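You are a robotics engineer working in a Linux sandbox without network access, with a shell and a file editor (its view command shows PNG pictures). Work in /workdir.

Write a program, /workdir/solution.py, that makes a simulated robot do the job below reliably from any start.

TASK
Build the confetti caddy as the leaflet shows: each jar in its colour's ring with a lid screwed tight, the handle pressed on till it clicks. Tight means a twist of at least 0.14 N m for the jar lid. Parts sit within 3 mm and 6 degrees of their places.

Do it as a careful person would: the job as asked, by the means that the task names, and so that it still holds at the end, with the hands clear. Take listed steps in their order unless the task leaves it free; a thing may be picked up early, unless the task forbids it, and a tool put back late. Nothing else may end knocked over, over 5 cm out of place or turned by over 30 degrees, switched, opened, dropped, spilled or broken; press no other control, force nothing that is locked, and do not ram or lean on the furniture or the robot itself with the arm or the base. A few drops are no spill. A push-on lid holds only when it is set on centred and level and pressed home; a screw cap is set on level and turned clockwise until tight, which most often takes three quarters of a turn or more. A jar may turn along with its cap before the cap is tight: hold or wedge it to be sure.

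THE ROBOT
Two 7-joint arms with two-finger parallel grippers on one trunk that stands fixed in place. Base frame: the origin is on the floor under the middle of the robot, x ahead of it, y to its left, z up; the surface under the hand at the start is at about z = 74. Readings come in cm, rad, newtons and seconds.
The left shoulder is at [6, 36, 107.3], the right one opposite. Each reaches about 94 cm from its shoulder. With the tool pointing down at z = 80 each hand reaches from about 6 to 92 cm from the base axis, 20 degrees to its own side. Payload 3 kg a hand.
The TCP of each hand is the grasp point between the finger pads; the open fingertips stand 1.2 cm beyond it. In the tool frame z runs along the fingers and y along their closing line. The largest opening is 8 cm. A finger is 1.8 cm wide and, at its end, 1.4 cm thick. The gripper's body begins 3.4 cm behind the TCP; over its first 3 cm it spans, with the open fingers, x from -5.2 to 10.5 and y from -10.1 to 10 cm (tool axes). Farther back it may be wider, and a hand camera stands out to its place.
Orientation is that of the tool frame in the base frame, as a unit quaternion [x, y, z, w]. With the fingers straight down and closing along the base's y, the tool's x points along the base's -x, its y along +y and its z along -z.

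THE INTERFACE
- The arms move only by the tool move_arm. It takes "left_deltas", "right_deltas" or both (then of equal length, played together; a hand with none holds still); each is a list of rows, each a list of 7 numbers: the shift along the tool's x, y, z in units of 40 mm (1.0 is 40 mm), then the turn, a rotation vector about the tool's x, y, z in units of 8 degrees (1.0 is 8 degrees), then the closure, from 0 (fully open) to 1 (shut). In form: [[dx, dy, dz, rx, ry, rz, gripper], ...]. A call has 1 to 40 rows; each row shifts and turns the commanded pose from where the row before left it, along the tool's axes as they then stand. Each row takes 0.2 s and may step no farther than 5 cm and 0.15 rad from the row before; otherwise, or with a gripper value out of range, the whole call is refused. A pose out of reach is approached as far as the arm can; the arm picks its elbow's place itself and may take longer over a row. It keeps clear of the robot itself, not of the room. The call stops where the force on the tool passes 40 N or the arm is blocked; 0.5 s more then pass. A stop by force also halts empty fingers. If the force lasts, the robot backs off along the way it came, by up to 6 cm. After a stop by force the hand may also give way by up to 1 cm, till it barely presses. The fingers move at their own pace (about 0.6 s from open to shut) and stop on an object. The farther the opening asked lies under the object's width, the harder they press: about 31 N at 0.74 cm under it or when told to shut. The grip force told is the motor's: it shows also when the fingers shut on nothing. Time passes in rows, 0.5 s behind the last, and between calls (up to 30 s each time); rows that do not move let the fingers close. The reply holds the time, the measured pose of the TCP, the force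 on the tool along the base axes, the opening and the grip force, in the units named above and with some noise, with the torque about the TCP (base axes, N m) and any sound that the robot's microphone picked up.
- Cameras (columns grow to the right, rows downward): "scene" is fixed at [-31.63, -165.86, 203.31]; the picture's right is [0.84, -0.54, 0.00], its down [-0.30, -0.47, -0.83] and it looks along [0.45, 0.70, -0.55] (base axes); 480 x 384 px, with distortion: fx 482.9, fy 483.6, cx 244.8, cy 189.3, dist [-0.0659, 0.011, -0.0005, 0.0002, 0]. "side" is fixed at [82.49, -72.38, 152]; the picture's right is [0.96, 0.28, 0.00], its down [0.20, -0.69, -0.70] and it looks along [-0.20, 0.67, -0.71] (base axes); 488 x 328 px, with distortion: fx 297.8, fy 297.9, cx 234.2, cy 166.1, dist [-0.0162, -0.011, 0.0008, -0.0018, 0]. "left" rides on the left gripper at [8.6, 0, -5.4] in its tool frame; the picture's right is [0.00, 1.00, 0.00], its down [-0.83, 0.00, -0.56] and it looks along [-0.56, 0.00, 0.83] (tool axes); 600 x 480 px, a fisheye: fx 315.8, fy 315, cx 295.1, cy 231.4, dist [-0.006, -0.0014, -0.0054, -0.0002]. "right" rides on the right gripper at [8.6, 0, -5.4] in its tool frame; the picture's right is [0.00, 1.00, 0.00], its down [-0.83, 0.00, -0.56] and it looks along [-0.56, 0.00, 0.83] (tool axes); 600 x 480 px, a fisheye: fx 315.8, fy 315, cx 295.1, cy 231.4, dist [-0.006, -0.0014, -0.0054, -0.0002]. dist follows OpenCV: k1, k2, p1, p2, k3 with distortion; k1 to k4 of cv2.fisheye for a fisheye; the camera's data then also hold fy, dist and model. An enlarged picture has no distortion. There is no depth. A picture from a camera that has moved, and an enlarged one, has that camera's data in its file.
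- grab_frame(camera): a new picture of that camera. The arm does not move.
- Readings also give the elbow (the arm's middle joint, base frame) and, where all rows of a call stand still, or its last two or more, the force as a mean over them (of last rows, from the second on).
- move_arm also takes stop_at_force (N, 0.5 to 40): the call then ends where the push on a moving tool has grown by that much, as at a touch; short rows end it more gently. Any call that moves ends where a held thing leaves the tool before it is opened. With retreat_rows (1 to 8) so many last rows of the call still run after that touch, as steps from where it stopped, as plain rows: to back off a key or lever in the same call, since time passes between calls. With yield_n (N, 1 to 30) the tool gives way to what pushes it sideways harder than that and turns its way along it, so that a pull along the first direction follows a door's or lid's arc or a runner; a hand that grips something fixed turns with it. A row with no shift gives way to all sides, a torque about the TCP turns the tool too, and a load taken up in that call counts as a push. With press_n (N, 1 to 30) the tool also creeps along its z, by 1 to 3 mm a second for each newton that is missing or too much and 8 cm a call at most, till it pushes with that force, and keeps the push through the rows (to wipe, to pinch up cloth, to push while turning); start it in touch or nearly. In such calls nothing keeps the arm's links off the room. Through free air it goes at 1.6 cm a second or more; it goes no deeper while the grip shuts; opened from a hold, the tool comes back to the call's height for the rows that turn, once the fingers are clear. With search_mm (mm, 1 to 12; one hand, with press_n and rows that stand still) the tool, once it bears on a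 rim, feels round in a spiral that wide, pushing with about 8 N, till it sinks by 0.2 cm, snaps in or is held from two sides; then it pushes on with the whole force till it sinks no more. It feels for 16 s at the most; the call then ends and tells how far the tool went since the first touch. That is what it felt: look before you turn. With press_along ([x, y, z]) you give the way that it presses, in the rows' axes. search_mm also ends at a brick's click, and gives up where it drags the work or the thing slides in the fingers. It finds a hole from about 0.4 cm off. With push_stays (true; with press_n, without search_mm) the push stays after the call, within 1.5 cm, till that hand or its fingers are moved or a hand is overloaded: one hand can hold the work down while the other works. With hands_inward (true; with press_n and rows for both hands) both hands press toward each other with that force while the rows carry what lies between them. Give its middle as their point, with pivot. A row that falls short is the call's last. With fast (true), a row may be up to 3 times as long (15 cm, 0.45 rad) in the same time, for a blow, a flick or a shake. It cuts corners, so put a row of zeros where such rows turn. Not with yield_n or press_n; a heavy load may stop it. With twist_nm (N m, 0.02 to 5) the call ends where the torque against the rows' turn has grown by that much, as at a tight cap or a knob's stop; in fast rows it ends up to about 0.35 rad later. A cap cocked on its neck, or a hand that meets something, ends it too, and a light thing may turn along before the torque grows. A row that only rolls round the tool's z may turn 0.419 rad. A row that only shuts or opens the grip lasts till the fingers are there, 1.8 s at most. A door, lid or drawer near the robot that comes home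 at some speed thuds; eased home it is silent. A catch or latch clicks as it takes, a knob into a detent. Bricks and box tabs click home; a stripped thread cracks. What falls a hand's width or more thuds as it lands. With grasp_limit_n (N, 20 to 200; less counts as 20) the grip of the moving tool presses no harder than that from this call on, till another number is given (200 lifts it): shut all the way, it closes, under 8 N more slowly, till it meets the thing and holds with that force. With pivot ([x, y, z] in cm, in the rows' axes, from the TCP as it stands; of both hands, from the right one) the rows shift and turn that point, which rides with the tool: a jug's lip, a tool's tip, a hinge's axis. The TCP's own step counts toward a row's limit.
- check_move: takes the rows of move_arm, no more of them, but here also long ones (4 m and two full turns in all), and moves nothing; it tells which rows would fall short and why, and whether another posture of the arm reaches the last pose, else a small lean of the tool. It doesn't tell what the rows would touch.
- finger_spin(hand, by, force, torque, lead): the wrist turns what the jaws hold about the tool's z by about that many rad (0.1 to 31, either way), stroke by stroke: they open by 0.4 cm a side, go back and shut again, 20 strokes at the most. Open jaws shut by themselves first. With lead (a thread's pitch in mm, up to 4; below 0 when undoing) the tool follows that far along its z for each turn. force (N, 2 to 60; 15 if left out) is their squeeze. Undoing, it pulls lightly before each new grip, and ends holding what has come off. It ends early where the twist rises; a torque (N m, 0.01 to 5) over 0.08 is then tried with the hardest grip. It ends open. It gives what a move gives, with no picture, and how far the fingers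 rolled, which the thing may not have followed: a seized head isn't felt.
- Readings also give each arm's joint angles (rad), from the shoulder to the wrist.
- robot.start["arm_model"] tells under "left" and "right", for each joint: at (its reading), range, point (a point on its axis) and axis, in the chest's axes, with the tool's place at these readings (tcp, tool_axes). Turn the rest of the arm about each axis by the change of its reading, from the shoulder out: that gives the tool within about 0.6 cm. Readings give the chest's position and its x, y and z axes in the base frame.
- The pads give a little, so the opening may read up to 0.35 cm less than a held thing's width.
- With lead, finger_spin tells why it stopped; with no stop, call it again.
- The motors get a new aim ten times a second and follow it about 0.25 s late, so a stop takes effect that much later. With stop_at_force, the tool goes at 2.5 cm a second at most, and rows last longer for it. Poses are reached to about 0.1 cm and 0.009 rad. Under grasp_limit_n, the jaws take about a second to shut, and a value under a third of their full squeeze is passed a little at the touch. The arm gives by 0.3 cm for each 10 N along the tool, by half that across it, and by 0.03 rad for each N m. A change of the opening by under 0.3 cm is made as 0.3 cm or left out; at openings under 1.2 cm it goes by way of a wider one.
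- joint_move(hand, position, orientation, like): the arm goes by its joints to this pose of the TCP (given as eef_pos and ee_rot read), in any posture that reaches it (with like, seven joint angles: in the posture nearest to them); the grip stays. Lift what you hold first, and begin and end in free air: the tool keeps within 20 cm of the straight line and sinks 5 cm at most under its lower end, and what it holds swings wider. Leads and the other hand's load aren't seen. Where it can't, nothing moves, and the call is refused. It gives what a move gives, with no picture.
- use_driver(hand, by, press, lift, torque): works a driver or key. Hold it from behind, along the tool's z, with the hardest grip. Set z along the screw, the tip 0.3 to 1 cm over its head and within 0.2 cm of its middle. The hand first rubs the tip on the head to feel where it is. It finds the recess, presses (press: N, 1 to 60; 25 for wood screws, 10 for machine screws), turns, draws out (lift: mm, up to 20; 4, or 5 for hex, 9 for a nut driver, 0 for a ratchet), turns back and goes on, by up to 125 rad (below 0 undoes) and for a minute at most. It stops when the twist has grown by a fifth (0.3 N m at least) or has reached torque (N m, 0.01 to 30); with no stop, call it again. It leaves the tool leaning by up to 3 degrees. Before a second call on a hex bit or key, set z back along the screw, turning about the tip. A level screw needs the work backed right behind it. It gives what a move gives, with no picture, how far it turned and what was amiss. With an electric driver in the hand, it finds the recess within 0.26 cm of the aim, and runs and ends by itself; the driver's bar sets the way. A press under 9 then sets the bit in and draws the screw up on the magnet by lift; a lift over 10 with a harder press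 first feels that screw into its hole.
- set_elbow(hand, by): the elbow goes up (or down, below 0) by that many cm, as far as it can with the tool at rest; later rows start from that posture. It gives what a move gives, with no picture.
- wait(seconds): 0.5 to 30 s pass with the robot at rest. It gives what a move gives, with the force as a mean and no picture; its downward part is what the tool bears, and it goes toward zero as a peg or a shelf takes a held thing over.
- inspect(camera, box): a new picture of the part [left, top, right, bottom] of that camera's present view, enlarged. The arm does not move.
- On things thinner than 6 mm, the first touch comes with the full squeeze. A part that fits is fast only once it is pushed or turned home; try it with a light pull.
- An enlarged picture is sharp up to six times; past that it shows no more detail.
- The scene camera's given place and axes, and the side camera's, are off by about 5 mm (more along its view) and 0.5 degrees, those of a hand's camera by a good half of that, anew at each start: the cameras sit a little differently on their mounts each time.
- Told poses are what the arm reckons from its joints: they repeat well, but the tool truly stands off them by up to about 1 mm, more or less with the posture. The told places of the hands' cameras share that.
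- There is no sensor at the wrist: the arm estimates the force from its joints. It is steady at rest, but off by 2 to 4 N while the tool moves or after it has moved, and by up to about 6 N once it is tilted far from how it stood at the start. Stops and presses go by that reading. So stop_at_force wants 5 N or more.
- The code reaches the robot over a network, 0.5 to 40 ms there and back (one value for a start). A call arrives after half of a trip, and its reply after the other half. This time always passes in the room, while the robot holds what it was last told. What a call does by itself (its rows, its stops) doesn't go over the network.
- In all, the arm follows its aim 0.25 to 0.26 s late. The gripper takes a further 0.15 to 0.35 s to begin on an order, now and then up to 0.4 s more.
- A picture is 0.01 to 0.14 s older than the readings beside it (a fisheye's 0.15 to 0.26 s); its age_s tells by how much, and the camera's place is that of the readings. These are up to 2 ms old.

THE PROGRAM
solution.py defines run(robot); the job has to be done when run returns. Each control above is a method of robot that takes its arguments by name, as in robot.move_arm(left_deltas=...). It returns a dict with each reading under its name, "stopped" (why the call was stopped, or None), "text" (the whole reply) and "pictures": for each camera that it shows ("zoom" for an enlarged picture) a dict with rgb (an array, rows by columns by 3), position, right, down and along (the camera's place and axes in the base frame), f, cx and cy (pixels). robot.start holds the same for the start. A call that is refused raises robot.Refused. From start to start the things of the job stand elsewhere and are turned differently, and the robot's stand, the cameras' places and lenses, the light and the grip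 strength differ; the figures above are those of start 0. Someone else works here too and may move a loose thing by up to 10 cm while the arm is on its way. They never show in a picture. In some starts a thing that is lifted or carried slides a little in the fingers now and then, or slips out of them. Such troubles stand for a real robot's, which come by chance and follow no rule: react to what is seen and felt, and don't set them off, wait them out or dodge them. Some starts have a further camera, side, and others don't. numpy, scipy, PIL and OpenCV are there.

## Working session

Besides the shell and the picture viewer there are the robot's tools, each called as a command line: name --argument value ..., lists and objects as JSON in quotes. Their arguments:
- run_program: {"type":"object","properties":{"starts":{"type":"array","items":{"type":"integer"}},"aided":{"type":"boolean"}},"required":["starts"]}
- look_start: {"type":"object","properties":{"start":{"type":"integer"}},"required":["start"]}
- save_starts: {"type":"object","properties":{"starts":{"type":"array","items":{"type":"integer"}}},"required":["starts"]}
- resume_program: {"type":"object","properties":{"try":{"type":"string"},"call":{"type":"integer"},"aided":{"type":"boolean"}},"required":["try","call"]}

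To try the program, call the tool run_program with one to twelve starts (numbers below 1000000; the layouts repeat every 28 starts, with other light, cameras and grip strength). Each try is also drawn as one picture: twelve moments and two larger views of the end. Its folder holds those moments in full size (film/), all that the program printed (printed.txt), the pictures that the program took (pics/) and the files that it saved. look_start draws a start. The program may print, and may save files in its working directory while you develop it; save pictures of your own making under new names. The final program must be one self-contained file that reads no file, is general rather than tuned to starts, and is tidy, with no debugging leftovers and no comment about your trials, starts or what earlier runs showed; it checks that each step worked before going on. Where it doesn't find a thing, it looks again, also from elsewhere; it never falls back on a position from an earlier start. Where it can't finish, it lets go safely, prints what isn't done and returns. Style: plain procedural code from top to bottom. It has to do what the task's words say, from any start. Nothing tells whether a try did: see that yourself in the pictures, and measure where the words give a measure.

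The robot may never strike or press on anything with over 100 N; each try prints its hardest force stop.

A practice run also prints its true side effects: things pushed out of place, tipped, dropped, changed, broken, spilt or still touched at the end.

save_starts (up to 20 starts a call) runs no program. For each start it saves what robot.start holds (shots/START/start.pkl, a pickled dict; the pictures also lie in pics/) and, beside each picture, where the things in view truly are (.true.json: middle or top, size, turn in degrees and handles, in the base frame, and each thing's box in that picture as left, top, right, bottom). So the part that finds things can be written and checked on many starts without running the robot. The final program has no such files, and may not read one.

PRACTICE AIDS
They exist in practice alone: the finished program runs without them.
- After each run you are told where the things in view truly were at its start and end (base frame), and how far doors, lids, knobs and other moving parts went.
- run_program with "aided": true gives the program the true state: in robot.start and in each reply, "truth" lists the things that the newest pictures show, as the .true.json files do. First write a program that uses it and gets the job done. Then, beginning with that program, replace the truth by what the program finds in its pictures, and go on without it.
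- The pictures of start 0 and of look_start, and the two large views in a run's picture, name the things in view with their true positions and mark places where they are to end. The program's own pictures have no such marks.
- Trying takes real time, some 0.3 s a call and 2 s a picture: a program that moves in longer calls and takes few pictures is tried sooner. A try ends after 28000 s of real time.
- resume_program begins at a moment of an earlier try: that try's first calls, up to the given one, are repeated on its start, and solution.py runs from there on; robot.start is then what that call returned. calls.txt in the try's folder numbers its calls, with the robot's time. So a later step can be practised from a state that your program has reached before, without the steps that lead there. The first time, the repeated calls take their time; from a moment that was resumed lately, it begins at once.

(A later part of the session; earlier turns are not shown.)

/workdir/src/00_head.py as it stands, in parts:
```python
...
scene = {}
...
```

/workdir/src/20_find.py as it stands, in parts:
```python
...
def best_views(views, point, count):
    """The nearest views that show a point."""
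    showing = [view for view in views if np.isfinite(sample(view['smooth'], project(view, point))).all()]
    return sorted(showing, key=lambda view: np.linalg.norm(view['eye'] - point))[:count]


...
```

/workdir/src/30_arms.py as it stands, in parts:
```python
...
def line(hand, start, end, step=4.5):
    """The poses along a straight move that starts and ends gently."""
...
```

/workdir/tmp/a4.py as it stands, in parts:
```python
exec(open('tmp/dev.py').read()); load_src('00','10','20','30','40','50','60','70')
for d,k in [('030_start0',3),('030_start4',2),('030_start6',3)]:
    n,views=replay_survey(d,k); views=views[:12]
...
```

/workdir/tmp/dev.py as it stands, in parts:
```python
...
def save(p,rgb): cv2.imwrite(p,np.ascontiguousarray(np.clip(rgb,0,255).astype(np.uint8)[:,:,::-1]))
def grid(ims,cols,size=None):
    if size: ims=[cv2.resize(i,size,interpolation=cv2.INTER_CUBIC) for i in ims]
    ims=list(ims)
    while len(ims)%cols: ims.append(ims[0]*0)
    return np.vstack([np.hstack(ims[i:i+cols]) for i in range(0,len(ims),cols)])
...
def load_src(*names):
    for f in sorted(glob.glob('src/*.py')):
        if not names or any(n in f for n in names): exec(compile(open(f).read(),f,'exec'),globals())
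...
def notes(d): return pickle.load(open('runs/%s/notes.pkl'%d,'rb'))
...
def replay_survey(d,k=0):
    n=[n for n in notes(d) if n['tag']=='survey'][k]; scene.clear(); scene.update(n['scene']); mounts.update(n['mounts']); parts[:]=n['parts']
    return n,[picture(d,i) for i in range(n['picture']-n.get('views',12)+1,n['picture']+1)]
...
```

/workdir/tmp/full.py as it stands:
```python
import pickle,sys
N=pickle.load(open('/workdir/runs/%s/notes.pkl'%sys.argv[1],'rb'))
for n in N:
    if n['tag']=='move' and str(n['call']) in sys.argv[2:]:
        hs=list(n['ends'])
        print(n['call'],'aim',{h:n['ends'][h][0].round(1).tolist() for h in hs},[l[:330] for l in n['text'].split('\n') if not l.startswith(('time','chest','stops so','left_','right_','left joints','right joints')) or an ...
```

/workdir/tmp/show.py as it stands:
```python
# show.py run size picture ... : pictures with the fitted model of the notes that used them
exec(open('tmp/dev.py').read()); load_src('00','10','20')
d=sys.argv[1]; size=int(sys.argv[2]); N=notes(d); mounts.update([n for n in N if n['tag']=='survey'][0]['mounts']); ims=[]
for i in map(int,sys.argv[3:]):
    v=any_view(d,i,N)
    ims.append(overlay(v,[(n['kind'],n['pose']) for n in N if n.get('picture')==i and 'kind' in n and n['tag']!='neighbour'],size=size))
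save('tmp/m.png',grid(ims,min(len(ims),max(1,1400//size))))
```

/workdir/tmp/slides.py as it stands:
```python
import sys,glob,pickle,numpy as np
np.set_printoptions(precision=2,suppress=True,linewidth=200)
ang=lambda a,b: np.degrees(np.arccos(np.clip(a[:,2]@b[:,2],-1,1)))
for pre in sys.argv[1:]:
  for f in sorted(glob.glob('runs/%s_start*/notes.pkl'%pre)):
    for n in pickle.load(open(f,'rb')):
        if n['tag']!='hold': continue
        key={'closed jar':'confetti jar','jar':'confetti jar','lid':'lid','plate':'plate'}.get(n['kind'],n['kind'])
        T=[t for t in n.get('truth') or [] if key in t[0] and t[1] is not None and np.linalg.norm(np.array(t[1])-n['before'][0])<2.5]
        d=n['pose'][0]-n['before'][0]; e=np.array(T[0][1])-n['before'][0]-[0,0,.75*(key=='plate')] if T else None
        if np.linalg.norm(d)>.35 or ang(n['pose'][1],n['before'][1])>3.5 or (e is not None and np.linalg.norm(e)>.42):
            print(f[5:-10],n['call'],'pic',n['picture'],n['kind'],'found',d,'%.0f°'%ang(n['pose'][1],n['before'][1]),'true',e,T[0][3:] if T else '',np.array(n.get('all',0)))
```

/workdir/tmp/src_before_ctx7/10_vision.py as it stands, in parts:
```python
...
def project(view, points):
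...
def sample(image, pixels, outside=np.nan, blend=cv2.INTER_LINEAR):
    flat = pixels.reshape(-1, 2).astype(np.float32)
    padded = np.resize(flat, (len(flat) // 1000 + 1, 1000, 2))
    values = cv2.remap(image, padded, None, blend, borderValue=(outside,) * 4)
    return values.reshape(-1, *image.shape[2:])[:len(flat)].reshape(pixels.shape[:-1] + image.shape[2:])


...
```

```bash
cd /workdir
python tmp/sum.py 031 | cut -c1-150 | awk '!s[substr($0,index($0,"after"))]++'; python tmp/notes.py 031_start1 255 300 | cut -c1-200 | head -30
```

```text
031_start1 done 10 searches 1 time 858 Not done: blue jar, pink lid, blue lid, green lid, white lid, gold lid, silver lid, scoop, 
    c291 after 10: the fingers met something beside the blue jar 
    c470 after 10: the fingers met something beside the blue jar
031_start2 done 21 searches 3 time 1652 The caddy is built. 
    c260 1 (left hand): the force on the tool passed its limit at 40 N  
    c317 after 11: the lid is not where it was 
    c709 after 17: the caddy is not where it was
031_start3 done 5 searches 0 time 520 Not done: pillar 4, well plate, pink jar, blue jar, green jar, white jar, gold jar, silver 
    c110 after 3: a pen beside the pillar has moved 
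    c175 after 5: no part for the pillar 4 is in sight and in reach 
    c279 after 5: no part for the pillar 4 is in sight and in reach
031_start5 done 3 searches 0 time 514 Not done: pillar 4, well plate, pink jar, blue jar, green jar, white jar, gold jar, silver 
    c137 after 3: the left arm did not get to its aim: stopped in row 18 (left hand): the held thing left the tool; the commande 
    c163 after 3: no part for the pillar 4 is in sight and in reach 
    c268 after 3: no part for the pillar 4 is in sight and in reach
031_start9 done 13 searches 3 time 1277 Not done: green jar, green lid, white lid, gold lid, silver lid, scoop, pen, handle 
    c426 after 13: the green jar did not come along 
    c488 survey has 19 
    c488 after 13: no part for the green jar is in sight and in reach 
    c550 survey has 19 
    c615 survey has 19 
    c679 survey has 19 
    c747 survey has 19 
    c747 after 13: no part for the green jar is in sight and in reach
031_start10 done 17 searches 0 time 1829 Not done: scoop, pen, handle 
    c252 3 (right hand): the force on the tool passed its limit at 56 N  
    c252 after 10: the right arm did not get to its aim: stopped in row 3 (right hand): the force on the tool passed its limit at 
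    c286 3 (right hand): the force on the tool passed its limit at 47 N  
    c321 3 (right hand): the force on the tool passed its limit at 48 N  
    c706 after 17: the caddy is not where it was 
031_start11 done 21 searches 5 time 1523 The caddy is built. 
    c155 after 4: the fingers met something beside the plate 
    c311 1 (right hand): the force on the tool passed its limit at 40 N  
    c579 after 16: the lid is not where it was
031_start12 done 3 searches 1 time 493 Not done: pillar 4, well plate, pink jar, blue jar, green jar, white jar, gold jar, silver 
256 437s hold jar d[-0.09  0.16 -0.01] 0.1° q0.77 seen0.89 pic100 err[ 0.04  0.15 -0.15] [0.5  0.77 0.76 0.54]
258 442s hold jar d[ 0.08 -0.06  0.03] 0.1° q0.69 seen0.89 pic101 err[-0.04  0.15 -0.07] [0.57 0.69 0.7  0.58]
259 442s caddy plate d[-0.02 -0.03 -0.  ] 0.0° q0.96 seen0.52 pic102 err[-0.02  0.05 -0.81]
259 442s mark ring d[-0.    0.04  0.  ] 0.0° q0.98 seen0.62 pic102
261 450s move {'right': [-0.03, 0.01, 0.54]} {'stop_at_force': 7} stopped in row 29 (right hand): the force on the tool changed by as much as was asked; the
261 450s touch gold jar left -0.06
264 452s refit jar d[-0.    0.02  0.01] 0.3° q0.69 seen1.00 pic103 err[-0.    0.17 -0.06]
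264 452s seated gold jar d[ 0.02  0.12 -0.05] 0.0° err[-0.02  0.06 -0.01]
264 452s done name=gold jar
264 452s way silver jar right cost 0.1 0/0>0/44 to silver jar arc 20 h4.6
267 457s neighbour jar q0.59
268 457s refit jar d[-0.03 -0.   -0.04] 0.0° q0.70 seen1.00 pic105 err[-0.02  0.14 -0.02]
270 459s refit jar d[ 0.03  0.02 -0.03] 0.0° q0.71 seen1.00 pic106 err[ 0.01  0.17 -0.06]
275 467s hold jar d[-0.01  0.09  0.01] 0.5° q0.64 seen0.88 pic107 err[-0.01  0.09 -0.03] [0.47 0.64 0.62 0.5 ]
277 472s hold jar d[0. 0. 0.] 0.0° q0.55 seen0.89 pic108 err[-0.11  0.05 -0.11] [0.55 0.58 0.59 0.48]
278 472s caddy plate d[-0.01 -0.01  0.02] 0.0° q0.61 seen0.26 pic109 err[-0.02  0.04 -0.79]
278 472s mark ring d[-0.01  0.05  0.  ] 0.0° q1.00 seen0.58 pic109
280 480s move {'right': [0.01, 0.07, 0.57]} {'stop_at_force': 7} stopped in row 29 (right hand): the force on the tool changed by as much as was asked; the
280 480s touch silver jar left -0.03
283 483s refit jar d[ 0.13 -0.02  0.01] 0.1° q0.75 seen1.00 pic110 err[-0.01  0.15 -0.01]
283 483s seated silver jar d[ 0.14  0.1  -0.02] 0.0° err[-0.14  0.05  0.01]
283 483s done name=silver jar
283 483s way blue jar right cost 31.1 24/0>0/180 to None arc 1 h-3.0
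287 497s refit jar d[-0.21 -0.03 -0.2 ] 3.2° q0.70 seen1.00 pic112 err[-0.14  0.11 -0.03]
289 499s refit jar d[ 0.05  0.01 -0.01] 0.1° q0.77 seen1.00 pic113 err[-0.09  0.12 -0.04]
291 503s move {'right': [-0.03, -0.05, 2.28]} {'stop_at_force': 7} stopped in row 14 (right hand): the force on the tool changed by as much as was asked; the
291 503s trouble text=the fingers met something beside the blue jar
```

```bash
cd /workdir && python tmp/full.py 031_start1 290 291 | cut -c1-600; python tmp/show.py 031_start1 460 111 112 113; cp tmp/m.png tmp/m1.png; ls runs/031_start1/film; python - <<'E'
import cv2,numpy as np
a=cv2.imread('/workdir/tmp/m1.png')
s=cv2.imread('/workdir/shots/1/pics/000_scene.png') if False else None
E
```

```text
290 aim {'right': [84.7, -21.7, 82.3]} ['right_eef_pos: [84.63, -21.74, 82.25]', 'right_ee_rot: [-0.001, 0.983, 0.003, 0.183]', 'right_ft_force: [-0.1, 0.1, 0.3]', 'right_gripper_width: 4.99', 'right_joint angles: [0.227, 0.962, -0.056, 1.36, -0.049, 0.459, 0.243]']
291 aim {'right': [84.7, -21.7, 76.3]} ['right_eef_pos: [84.69, -21.72, 78.59]', 'right_ee_rot: [0.005, 0.983, -0.001, 0.184]', 'right_ft_force: [0.3, 0.0, 1.6]', 'right_gripper_width: 4.99', 'right_joint angles: [0.234, 1.042, -0.068, 1.316, -0.051, 0.424, 0.264]', "stopped in row 14 (right hand): the force on the tool changed by as much as was asked; the commanded pose now lies on the row's line, as far along as the tool got"]
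00_0s.png
01_33s.png
02_90s.png
03_131s.png
04_170s.png
05_216s.png
06_269s.png
07_339s.png
08_421s.png
09_521s.png
10_662s.png
11_859s.png
```

View /workdir/tmp/m1.png

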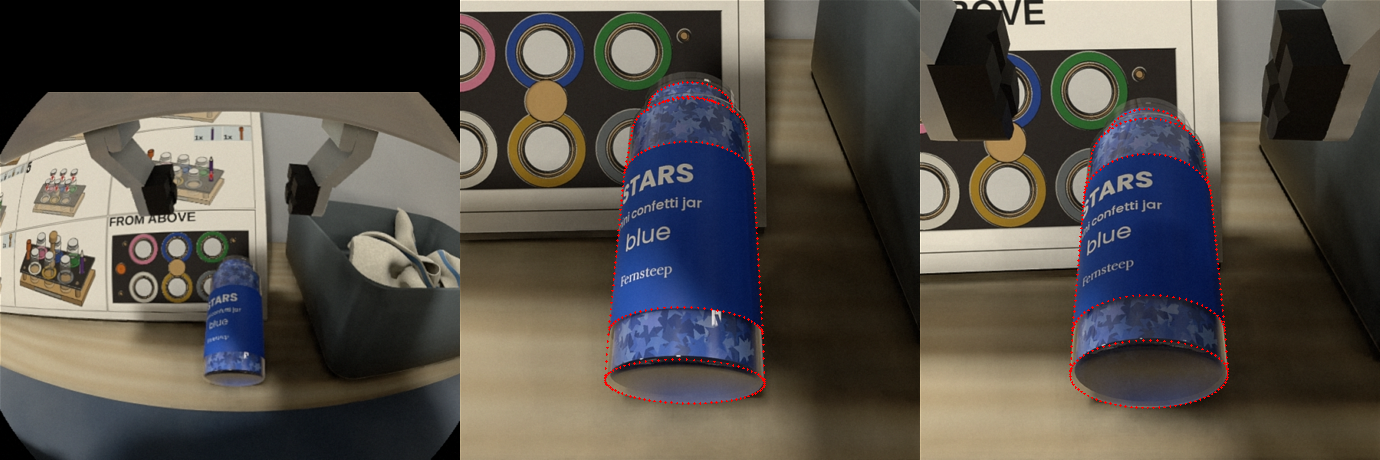

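```bash
cd /workdir && cat > tmp/a5.py <<'E'
exec(open('tmp/dev.py').read()); load_src('00','10','20','30','40')
ims=[]
for d in ['031_start1','031_start10','031_start3','031_start12']:
    n,views=replay_survey(d,0); p,R=scene['mat']
    # rectified mosaic at rim height is misleading; show the two best wide views of the back strip
    pt=p+R@np.array([20,-20,0]); 
    v=best_views(views,pt,1)[0]; im=v['rgb'].copy()
    for x,z,c in ((18.5,83,(255,0,0)),(16.5,74.8,(0,255,0))):
        for u in project(v,np.array([p*[1,1,0]+R@np.array([x,y,z]) for y in np.arange(-43,44,1.)])):
            cv2.circle(im,tuple(int(a) for a in u),1,c,-1)
    ims.append(im[::-1,::-1][60:])
    print(d,'mat',p,'base',scene['base'][0],[(q['name'],(q['pose'][0]-p).round(1).tolist(),q['pose'][1][:,2].round(2).tolist()) for q in parts if (q['pose'][0]-p)[0]>14.5])
save('tmp/m.png',grid(ims,2,(720,504)))
E
python tmp/a5.py
```

```text
031_start1 mat [65.341 -3.887 74.8  ] base [68.88  -4.401 76.605] [('blue jar', [22.4, -17.8, 2.6], [0.91, 0.0, 0.41])]
031_start10 mat [55.325  0.976 74.8  ] base [58.804  0.446 76.664] [('blue jar', [20.9, -22.4, 1.8], [0.98, -0.06, 0.18]), ('lid', [23.7, -17.1, 0.4], [0.6, -0.01, 0.8])]
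031_start3 mat [60.325 10.924 74.8  ] base [63.923 10.454 76.369] [('blue jar', [21.3, -15.9, 2.9], [0.81, 0.02, 0.59])]
031_start12 mat [65.279 -3.914 74.8  ] base [68.789 -4.434 76.668] [('pillar', [19.3, -2.4, 0.0], [0.99, 0.14, 0.01])]
```

View /workdir/tmp/m.png

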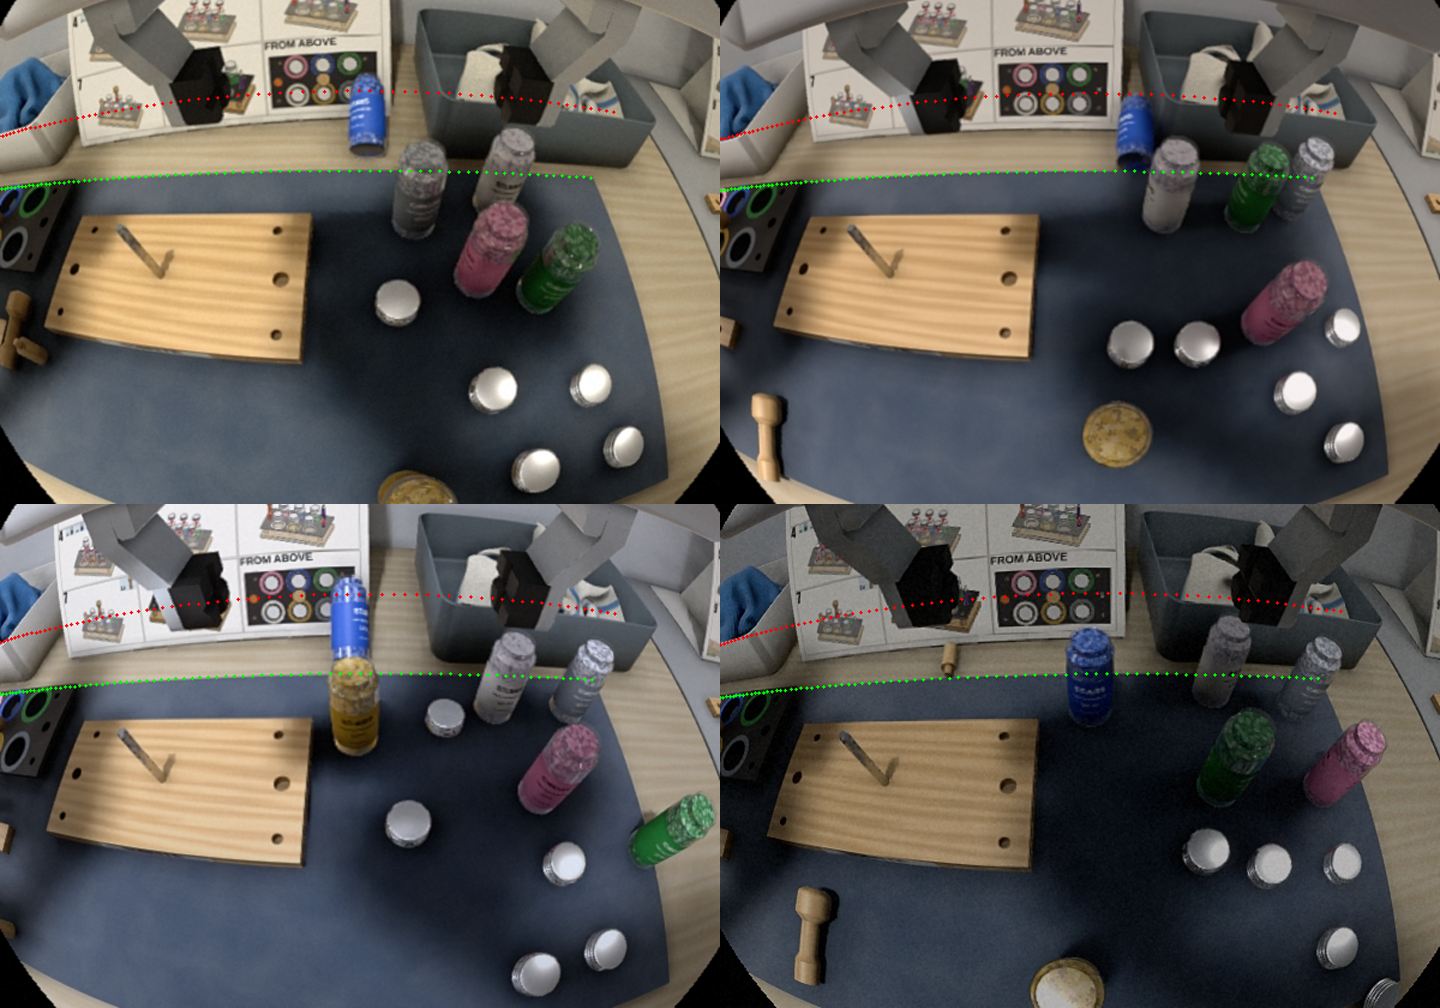

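```bash
cd /workdir && cat > tmp/a6.py <<'E'
exec(open('tmp/dev.py').read()); load_src('00','10','20','30','40')
n,views=replay_survey('031_start12',0); p,R=scene['mat']
print([(i,(v['eye']-p*[1,1,0]).round(0).tolist()) for i,v in enumerate(views)])
def ortho(v,z,y0,y1):
    xs=np.arange(40,14,-.05); ys=np.arange(y0,y1,-.05)
    P=p*[1,1,0]+np.stack(np.broadcast_arrays(xs[:,None],ys[None],z),-1)@R.T
    return np.nan_to_num(sample(np.float32(v['rgb']),project(v,P)))
def marks(im,y0,y1):
    im=np.uint8(np.clip(im*1.5,0,255)).copy()
    for x in range(16,40,2): cv2.line(im,(0,int((40-x)*20)),(8,int((40-x)*20)),(255,255,0),1); cv2.putText(im,str(x),(10,int((40-x)*20)+4),0,.4,(255,255,0))
    for y in range(y0,y1,-2): cv2.line(im,(int((y0-y)*20),510),(int((y0-y)*20),520),(255,255,0),1); cv2.putText(im,str(y),(int((y0-y)*20)-8,505),0,.4,(255,255,0))
    return im
ims=[]
for y0,y1,pair in ((-16,-40,(5,7)),(34,10,(4,6))):
    for z in (80,82,84):
        a,b=[ortho(views[i],z,y0,y1).mean(2) for i in pair]
        ims.append(marks(np.dstack([a,b,b]),y0,y1))
save('tmp/m.png',grid(ims,3))
E
python tmp/a6.py
```

```text
[(0, [-33.0, 39.0, 102.0]), (1, [-33.0, -40.0, 102.0]), (2, [-21.0, 39.0, 102.0]), (3, [-21.0, -40.0, 102.0]), (4, [-9.0, 39.0, 102.0]), (5, [-9.0, -40.0, 102.0]), (6, [-9.0, 17.0, 102.0]), (7, [-9.0, -17.0, 102.0]), (8, [-21.0, 17.0, 102.0]), (9, [-21.0, -17.0, 102.0]), (10, [-33.0, 16.0, 102.0]), (11, [-33.0, -17.0, 102.0])]
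```

View /workdir/tmp/m.png

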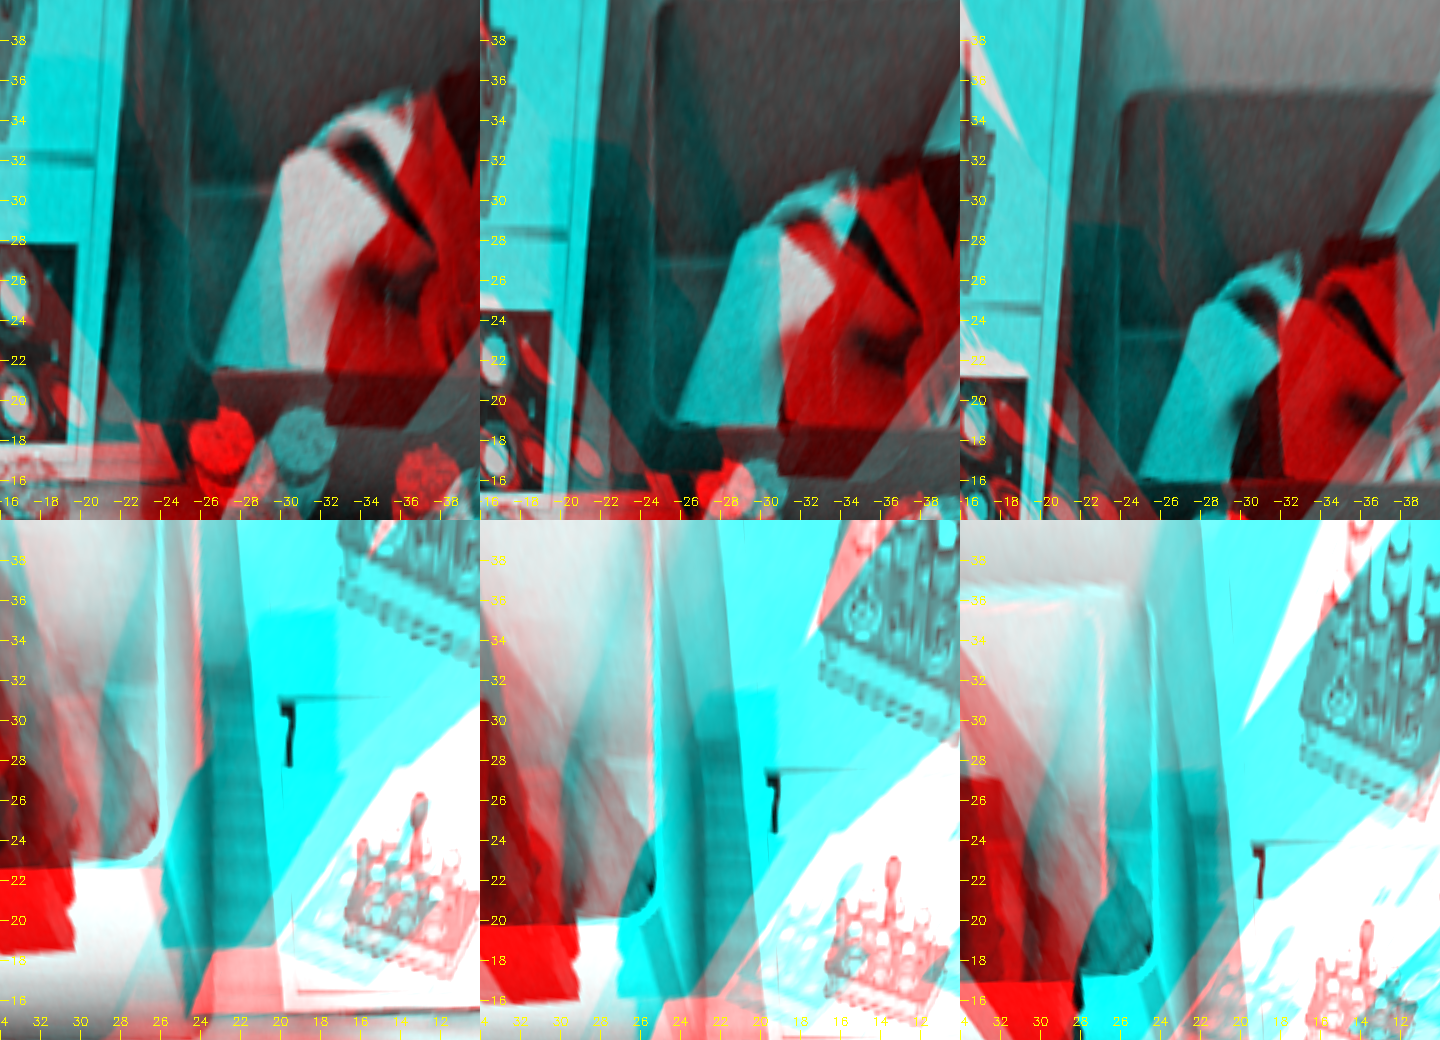

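```bash
cd /workdir && cat > tmp/a7.py <<'E'
exec(open('tmp/dev.py').read()); load_src('00','10','20','30','40')
def rect(v,p,R,x0,k,yaw):
    zs=np.arange(92,74,-.05); ys=np.arange(24,-24,-.05)
    Z,Y=np.broadcast_arrays(zs[:,None],ys[None])
    P=p*[1,1,0]+np.stack([x0+k*(Z-74)+yaw*Y,Y,Z],-1)@R.T
    return sample(v['smooth'],project(v,P)).mean(2)
from scipy.optimize import minimize
for d in ['031_start12','031_start2','031_start5','031_start11','030_start6']:
    n,views=replay_survey(d,0); p,R=scene['mat']; V=[views[i] for i in (6,7,8,9)]
    def cost(x,blur):
        I=[rect(v,p,R,*x)[::2,::2] for v in V]; ok=[np.isfinite(i) for i in I]
        I=[np.nan_to_num(np.log(i+5)) for i in I]
        H=[cv2.GaussianBlur(i,(0,0),blur)-cv2.GaussianBlur(i,(0,0),blur*3) for i in I]
        ok=[cv2.erode(np.uint8(o),np.ones((15,15)))>0 for o in ok]; s=0
        for a in range(4):
            for b in range(a):
                m=ok[a]&ok[b]
                if m.sum()>500: s-=(H[a][m]*H[b][m]).sum()/np.sqrt((H[a][m]**2).sum()*(H[b][m]**2).sum())
        return s
    c=min(((cost((x,k,y),3),(x,k,y)) for x in np.arange(21,26,.7) for k in (.15,.3,.45,.6) for y in (-.08,0,.08)))
    r=minimize(cost,c[1],args=(1.5,),method='Nelder-Mead',options=dict(xatol=.01,fatol=.01)); print(d,r.x,r.fun)
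save('tmp/m.png',np.nan_to_num(np.dstack([rect(V[0],p,R,*r.x),rect(V[1],p,R,*r.x),rect(V[1],p,R,*r.x)])))
E
python tmp/a7.py
```

```text
031_start12 [21.756  0.557 -0.001] -4.377135276794434
031_start2 [20.179  0.554  0.062] -4.8202900886535645
031_start5 [20.582  0.455  0.   ] -2.6692817211151123
031_start11 [22.032  0.594 -0.001] -4.528627395629883
030_start6 [21.068  0.523 -0.   ] -4.433872222900391
```

```bash
cd /workdir && python tmp/notes.py 031_start3 95 175 | cut -c1-200 | head -40; python tmp/notes.py 031_start3 100 112 move | cut -c1-120;  python - <<'E'
exec(open('tmp/dev.py').read())
N=notes('031_start3')
for n in N:
    if n['tag']=='survey': print(n['call'],[(k,n['scene'][k][0].round(1).tolist(),round(np.degrees(np.arctan2(n['scene'][k][1][1,0],n['scene'][k][1][0,0])),1)) for k in ('mat','base','rack','stand') if k in n['scene']])
last=None
for n in N:
    if n.get('truth') and n['call']<140:
        t=[c for nm,c,*_ in n['truth'] if nm=='well plate']
        if t and t!=last: print(n['call'],n['tag'],t); last=t
E
```

```text
99 167s hold pillar d[-0.02 -0.01 -0.02] 0.2° q0.83 seen0.68 pic46 err[-0.15 -0.06 -0.19] [0.82 0.83 0.82 0.81]
101 171s hold pillar d[0. 0. 0.] 0.0° q0.62 seen0.71 pic47 err[-0.15  0.01 -0.15] [0.62 0.67 0.67 0.68]
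102 171s caddy base d[-0.1   0.05  0.05] 0.0° q0.89 seen0.42 pic48
102 171s mark pin hole d[-0.03  0.02  0.  ] 0.0° q0.97 seen1.00 pic48
104 176s move {'left': [-0.04, -0.06, 0.64]} {'stop_at_force': 7} stopped in row 13 (left hand): the force on the tool changed by as much as was asked; the 
104 176s touch pillar 3 left 0.04
107 178s refit pillar d[ 0.04 -0.   -0.  ] 0.3° q0.41 seen1.00 pic49 err[-0.02 -0.02 -0.13]
107 178s seated pillar 3 d[-0.04  0.07  0.04] 0.0° err[ 0.02 -0.09 -0.17]
107 178s done name=pillar 3
107 178s way pillar left cost 1.8 15/0>15/-14 to pillar 4 arc 16 h1.1
110 186s neighbour scoop q0.16
110 186s neighbour pen q0.06
110 186s trouble text=a pen beside the pillar has moved
136 209s caddy base d[-0.15  0.77 -0.01] 0.0° q0.18 seen0.92 pic62
136 209s caddy base d[3.4  0.47 0.02] 0.0° q0.39 seen0.93 pic62
136 209s refit pillar d[-0.06 -0.43 -0.01] 0.0° q0.60 seen1.00 pic62 err[-0.04  0.05 -0.16]
136 209s refit pillar d[-1.15 -0.48 -0.02] 0.0° q0.59 seen1.00 pic62 err[ 0.02 -0.   -0.17]
136 209s refit pillar d[ 0.38  0.5  -0.02] 0.0° q0.07 seen1.00 pic62
136 209s survey [67.2  10.99 76.45] pillar* pillar plate scoop pen pink j blue j green  gold j silver white  lid lid lid lid lid lid handle pillar pillar
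136 209s way pillar left cost 0.6 15/-45>15/-45 to pillar 1 arc 1 h1.1
140 249s neighbour jar q0.60
140 249s neighbour jar q0.71
140 249s neighbour lid q0.76
140 249s neighbour pillar q0.69
141 249s refit pillar d[-0.08  0.06  0.01] 0.0° q0.62 seen1.00 pic64 err[-0.06  0.06 -0.16]
143 250s refit pillar d[ 0.01  0.02 -0.02] 0.0° q0.59 seen1.00 pic65 err[-0.04  0.08 -0.18]
148 259s hold pillar d[-0.   -0.01  0.02] 0.3° q0.70 seen0.72 pic66 err[-0.01 -0.02 -0.15] [0.69 0.7  0.71 0.71]
150 260s hold pillar d[0. 0. 0.] 0.0° q0.75 seen0.71 pic67 err[-0.03  0.05 -0.24] [0.75 0.76 0.77 0.77]
151 260s caddy base d[-0.67 -0.21 -0.09] 0.0° q0.86 seen0.36 pic68
151 260s mark pin hole d[-0.03  0.05 -0.  ] 0.0° q0.96 seen1.00 pic68
153 265s move {'left': [-0.02, -0.07, 0.67]} {'stop_at_force': 7} stopped in row 12 (left hand): the force on the tool changed by as much as was asked; the 
153 265s touch pillar 1 left 0.07
156 267s refit pillar d[ 0.01 -0.04  0.01] 0.3° q0.57 seen1.00 pic69 err[-0.03 -0.08 -0.16]
156 267s seated pillar 1 d[ 0.04 -0.    0.08] 0.0° err[-0.07 -0.08 -0.24]
156 267s done name=pillar 1
156 267s way pillar left cost 0.0 0/0>0/-3 to pillar 3 arc 9 h1.1
159 272s neighbour lid q0.92
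160 272s refit pillar d[-0.11 -0.   -0.  ] 0.0° q0.43 seen1.00 pic71 err[-0.07  0.   -0.17]
162 274s refit pillar d[ 0.    0.01 -0.01] 0.0° q0.48 seen1.00 pic72 err[-0.07  0.02 -0.18]
167 283s hold pillar d[ 0.   -0.02  0.  ] 0.1° q0.46 seen0.75 pic73 err[-0.11 -0.05 -0.17] [0.43 0.46 0.55 0.54]
100 171s move {'left': [0.11, -0.05, -0.13]} {} 
103 173s move {'left': [-0.01, 0.1, 0.0]} {} 
104 176s move {'left': [-0.04, -0.06, 0.64]} {'stop_at_force': 7} stopped in row 13 (left hand): the force on the tool c
105 177s move {'left': [-0.01, 0.01, -0.01]} {} 
106 178s move {'left': [0.07, 0.01, -0.04]} {} 
108 180s move {'left': [0.0, 0.01, 0.01]} {} 
109 186s move {'left': [-0.07, 0.07, -0.12]} {} 
111 188s move {'left': [-0.05, 0.0, 0.03]} {} 
112 189s move {'left': [0.13, -0.04, 0.04]} {} 
48 [('mat', [60.3, 10.9, 74.8], np.float64(-0.0)), ('base', [63.9, 10.5, 76.4], np.float64(0.1)), ('rack', [55.6, 40.9, 76.0], np.float64(-0.0)), ('stand', [48.5, 45.5, 77.0], np.float64(0.2))]
136 [('mat', [62.7, 11.4, 74.8], np.float64(-3.2)), ('base', [67.2, 11.0, 76.5], np.float64(-0.1)), ('rack', [60.1, 41.4, 76.0], np.float64(-3.2)), ('stand', [53.7, 46.4, 77.0], np.float64(4.1))]
201 [('mat', [63.0, 11.4, 74.8], np.float64(-3.4)), ('base', [66.6, 10.7, 76.4], np.float64(-3.5)), ('rack', [60.1, 41.4, 76.0], np.float64(-3.4)), ('stand', [53.7, 46.4, 77.0], np.float64(4.7))]
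227 [('mat', [63.1, 11.4, 74.8], np.float64(-3.3)), ('base', [66.6, 10.7, 76.5], np.float64(-3.6)), ('rack', [60.1, 41.6, 76.0], np.float64(-3.3)), ('stand', [53.7, 46.4, 77.0], np.float64(4.7))]
253 [('mat', [63.1, 11.4, 74.8], np.float64(-3.4)), ('base', [66.6, 10.8, 76.4], np.float64(-3.6)), ('rack', [60.1, 41.4, 76.0], np.float64(-3.4)), ('stand', [53.7, 46.4, 77.0], np.float64(4.6))]
279 [('mat', [63.1, 11.4, 74.8], np.float64(-3.3)), ('base', [66.6, 10.7, 76.4], np.float64(-3.5)), ('rack', [60.1, 41.6, 76.0], np.float64(-3.3)), ('stand', [53.7, 46.4, 77.0], np.float64(4.4))]
48 caddy [[69.4, 40.0, 77.4]]
110 neighbour [[73.7, 39.9, 77.4]]
```

View /workdir/runs/031_start3/film.png

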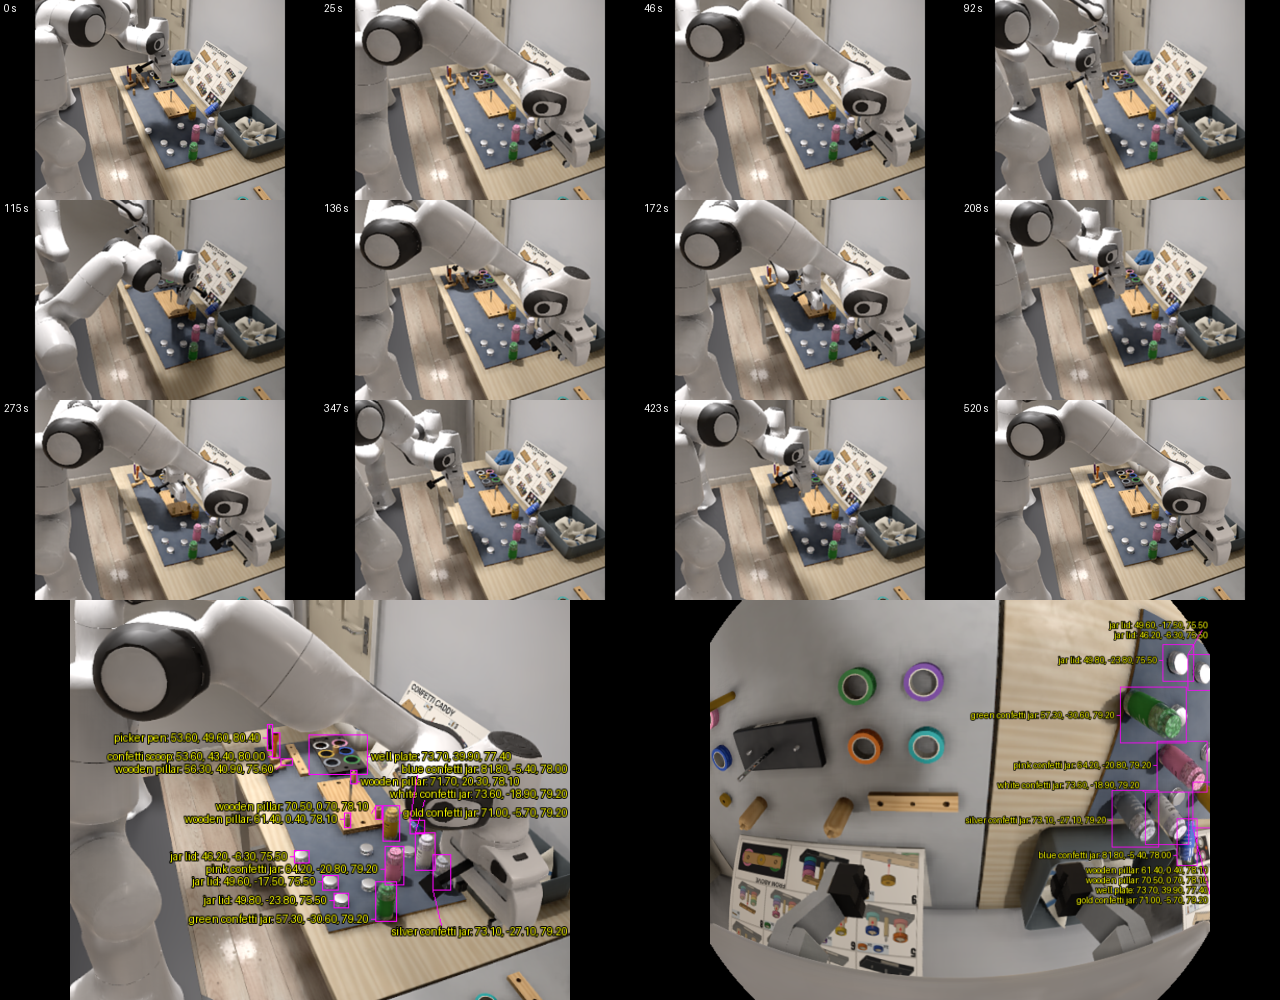

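```bash
cd /workdir && cat > tmp/slips.py <<'E'
import sys,glob,pickle,numpy as np,re
np.set_printoptions(precision=1,suppress=True,linewidth=200)
for pre in sys.argv[1:]:
  for f in sorted(glob.glob('runs/%s_start*/notes.pkl'%pre)):
    N=pickle.load(open(f,'rb')); lifts=0; out=[]
    for i,n in enumerate(N):
        if n['tag']=='way': w=n
        if n['tag']=='move' and n['options'].get('stop_at_force')==20: lifts+=1; t0=n['time']; p0=list(n['tools'].values())[0][0]
        if n['tag']=='move' and 'left the tool' in (n['stopped'] or ''):
            p=list(n['tools'].values())[0][0]; s=[m for m in N[i:] if m['tag']=='survey'][:1]
            out.append('\n   c%d lift %d %s t%.0f (+%.0f s) from %s at %s %s %s'%(n['call'],lifts,w['name'],n['time'],n['time']-t0,p0,p,re.findall('heard.*',n['text']),[(q['name'],q['pose'][0].round(1).tolist(),round(q['pose'][1][2,2],2)) for q in s[0]['parts'] if q['name']==w['name'] and not q['seat']] if s else ''))
    print(f[5:-10],'lifts',lifts,*out)
E
python tmp/slips.py 028 029 030 031; python tmp/slides.py 031 | cut -c1-170 | head -30
```

```text
028_start0 lifts 3
028_start5 lifts 6
028_start7 lifts 6
029_start0 lifts 2
029_start5 lifts 3
029_start7 lifts 3
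030_start0 lifts 17 
   c122 lift 4 pillar t245 (+5 s) from [65.9 38.7 84.6] at [68.8 16.2 84.6] [] [('pillar', [67.7, 15.7, 75.6], np.float64(0.02))] 
   c281 lift 11 gold jar t552 (+2 s) from [ 64.4 -23.   89.8] at [ 60.8 -23.   92. ] [] [('gold jar', [64.3, -23.0, 79.2], np.float64(1.0))]
030_start1 lifts 0
030_start4 lifts 18 
   c122 lift 4 pillar t210 (+4 s) from [70.8 33.9 84.5] at [73.2 16.2 84.6] [] [('pillar', [76.3, 18.7, 76.1], np.float64(0.36))]
030_start6 lifts 27
030_start8 lifts 29
030_start9 lifts 0
031_start1 lifts 12
031_start10 lifts 30
031_start11 lifts 28
031_start12 lifts 3
031_start2 lifts 31
031_start3 lifts 5
031_start5 lifts 5 
   c137 lift 5 pillar t230 (+5 s) from [70.9 38.6 84.5] at [73.1 24.4 84.6] [] [('pillar', [76.9, 27.5, 75.6], np.float64(0.01))]
031_start9 lifts 18 
   c426 lift 18 lid t827 (+0 s) from [77.3 -5.6 88.6] at [77.3 -5.6 88.6] [] [('lid', [66.2, -36.9, 75.4], np.float64(1.0)), ('lid', [58.9, -39.0, 75.4], np.float64(1.0)), ('lid', [53.1, -30.4, 75.1], np.float64(0.95)), ('lid', [95.2, -16.3, 75.3], np.float64(0.88))]
031_start10 667 pic 232 closed jar found [ 0.08  0.02 -0.41] 1° true [ 0.01  0.   -0.31] (0,) [0.43 0.47 0.7  0.7 ]
031_start11 313 pic 124 jar found [-0.26  0.02 -0.05] 1° true [-0.36  0.08  0.23] (0,) [0.39 0.49 0.62 0.62]
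031_start11 368 pic 139 closed jar found [-0.1   0.07 -0.36] 1° true [-0.14 -0.11 -0.02] (1,) [0.28 0.46 0.63 0.64]
031_start2 204 pic 79 jar found [ 0.12 -0.01  0.  ] 1° true [0.42 0.18 0.14] (4,) [0.25 0.36 0.43 0.6 ]
031_start2 206 pic 80 jar found [0.25 0.12 0.09] 6° true [0.27 0.22 0.19] (4,) [0.28 0.33 0.37 0.54]
031_start2 815 pic 261 handle found [-0.09 -0.05 -0.45] 0° true None  [0.28 0.37 0.82 0.82]
031_start9 59 pic 32 handle found [ 0.41  1.22 -1.69] 6° true None  [0.17 0.24 0.39 0.52]
```

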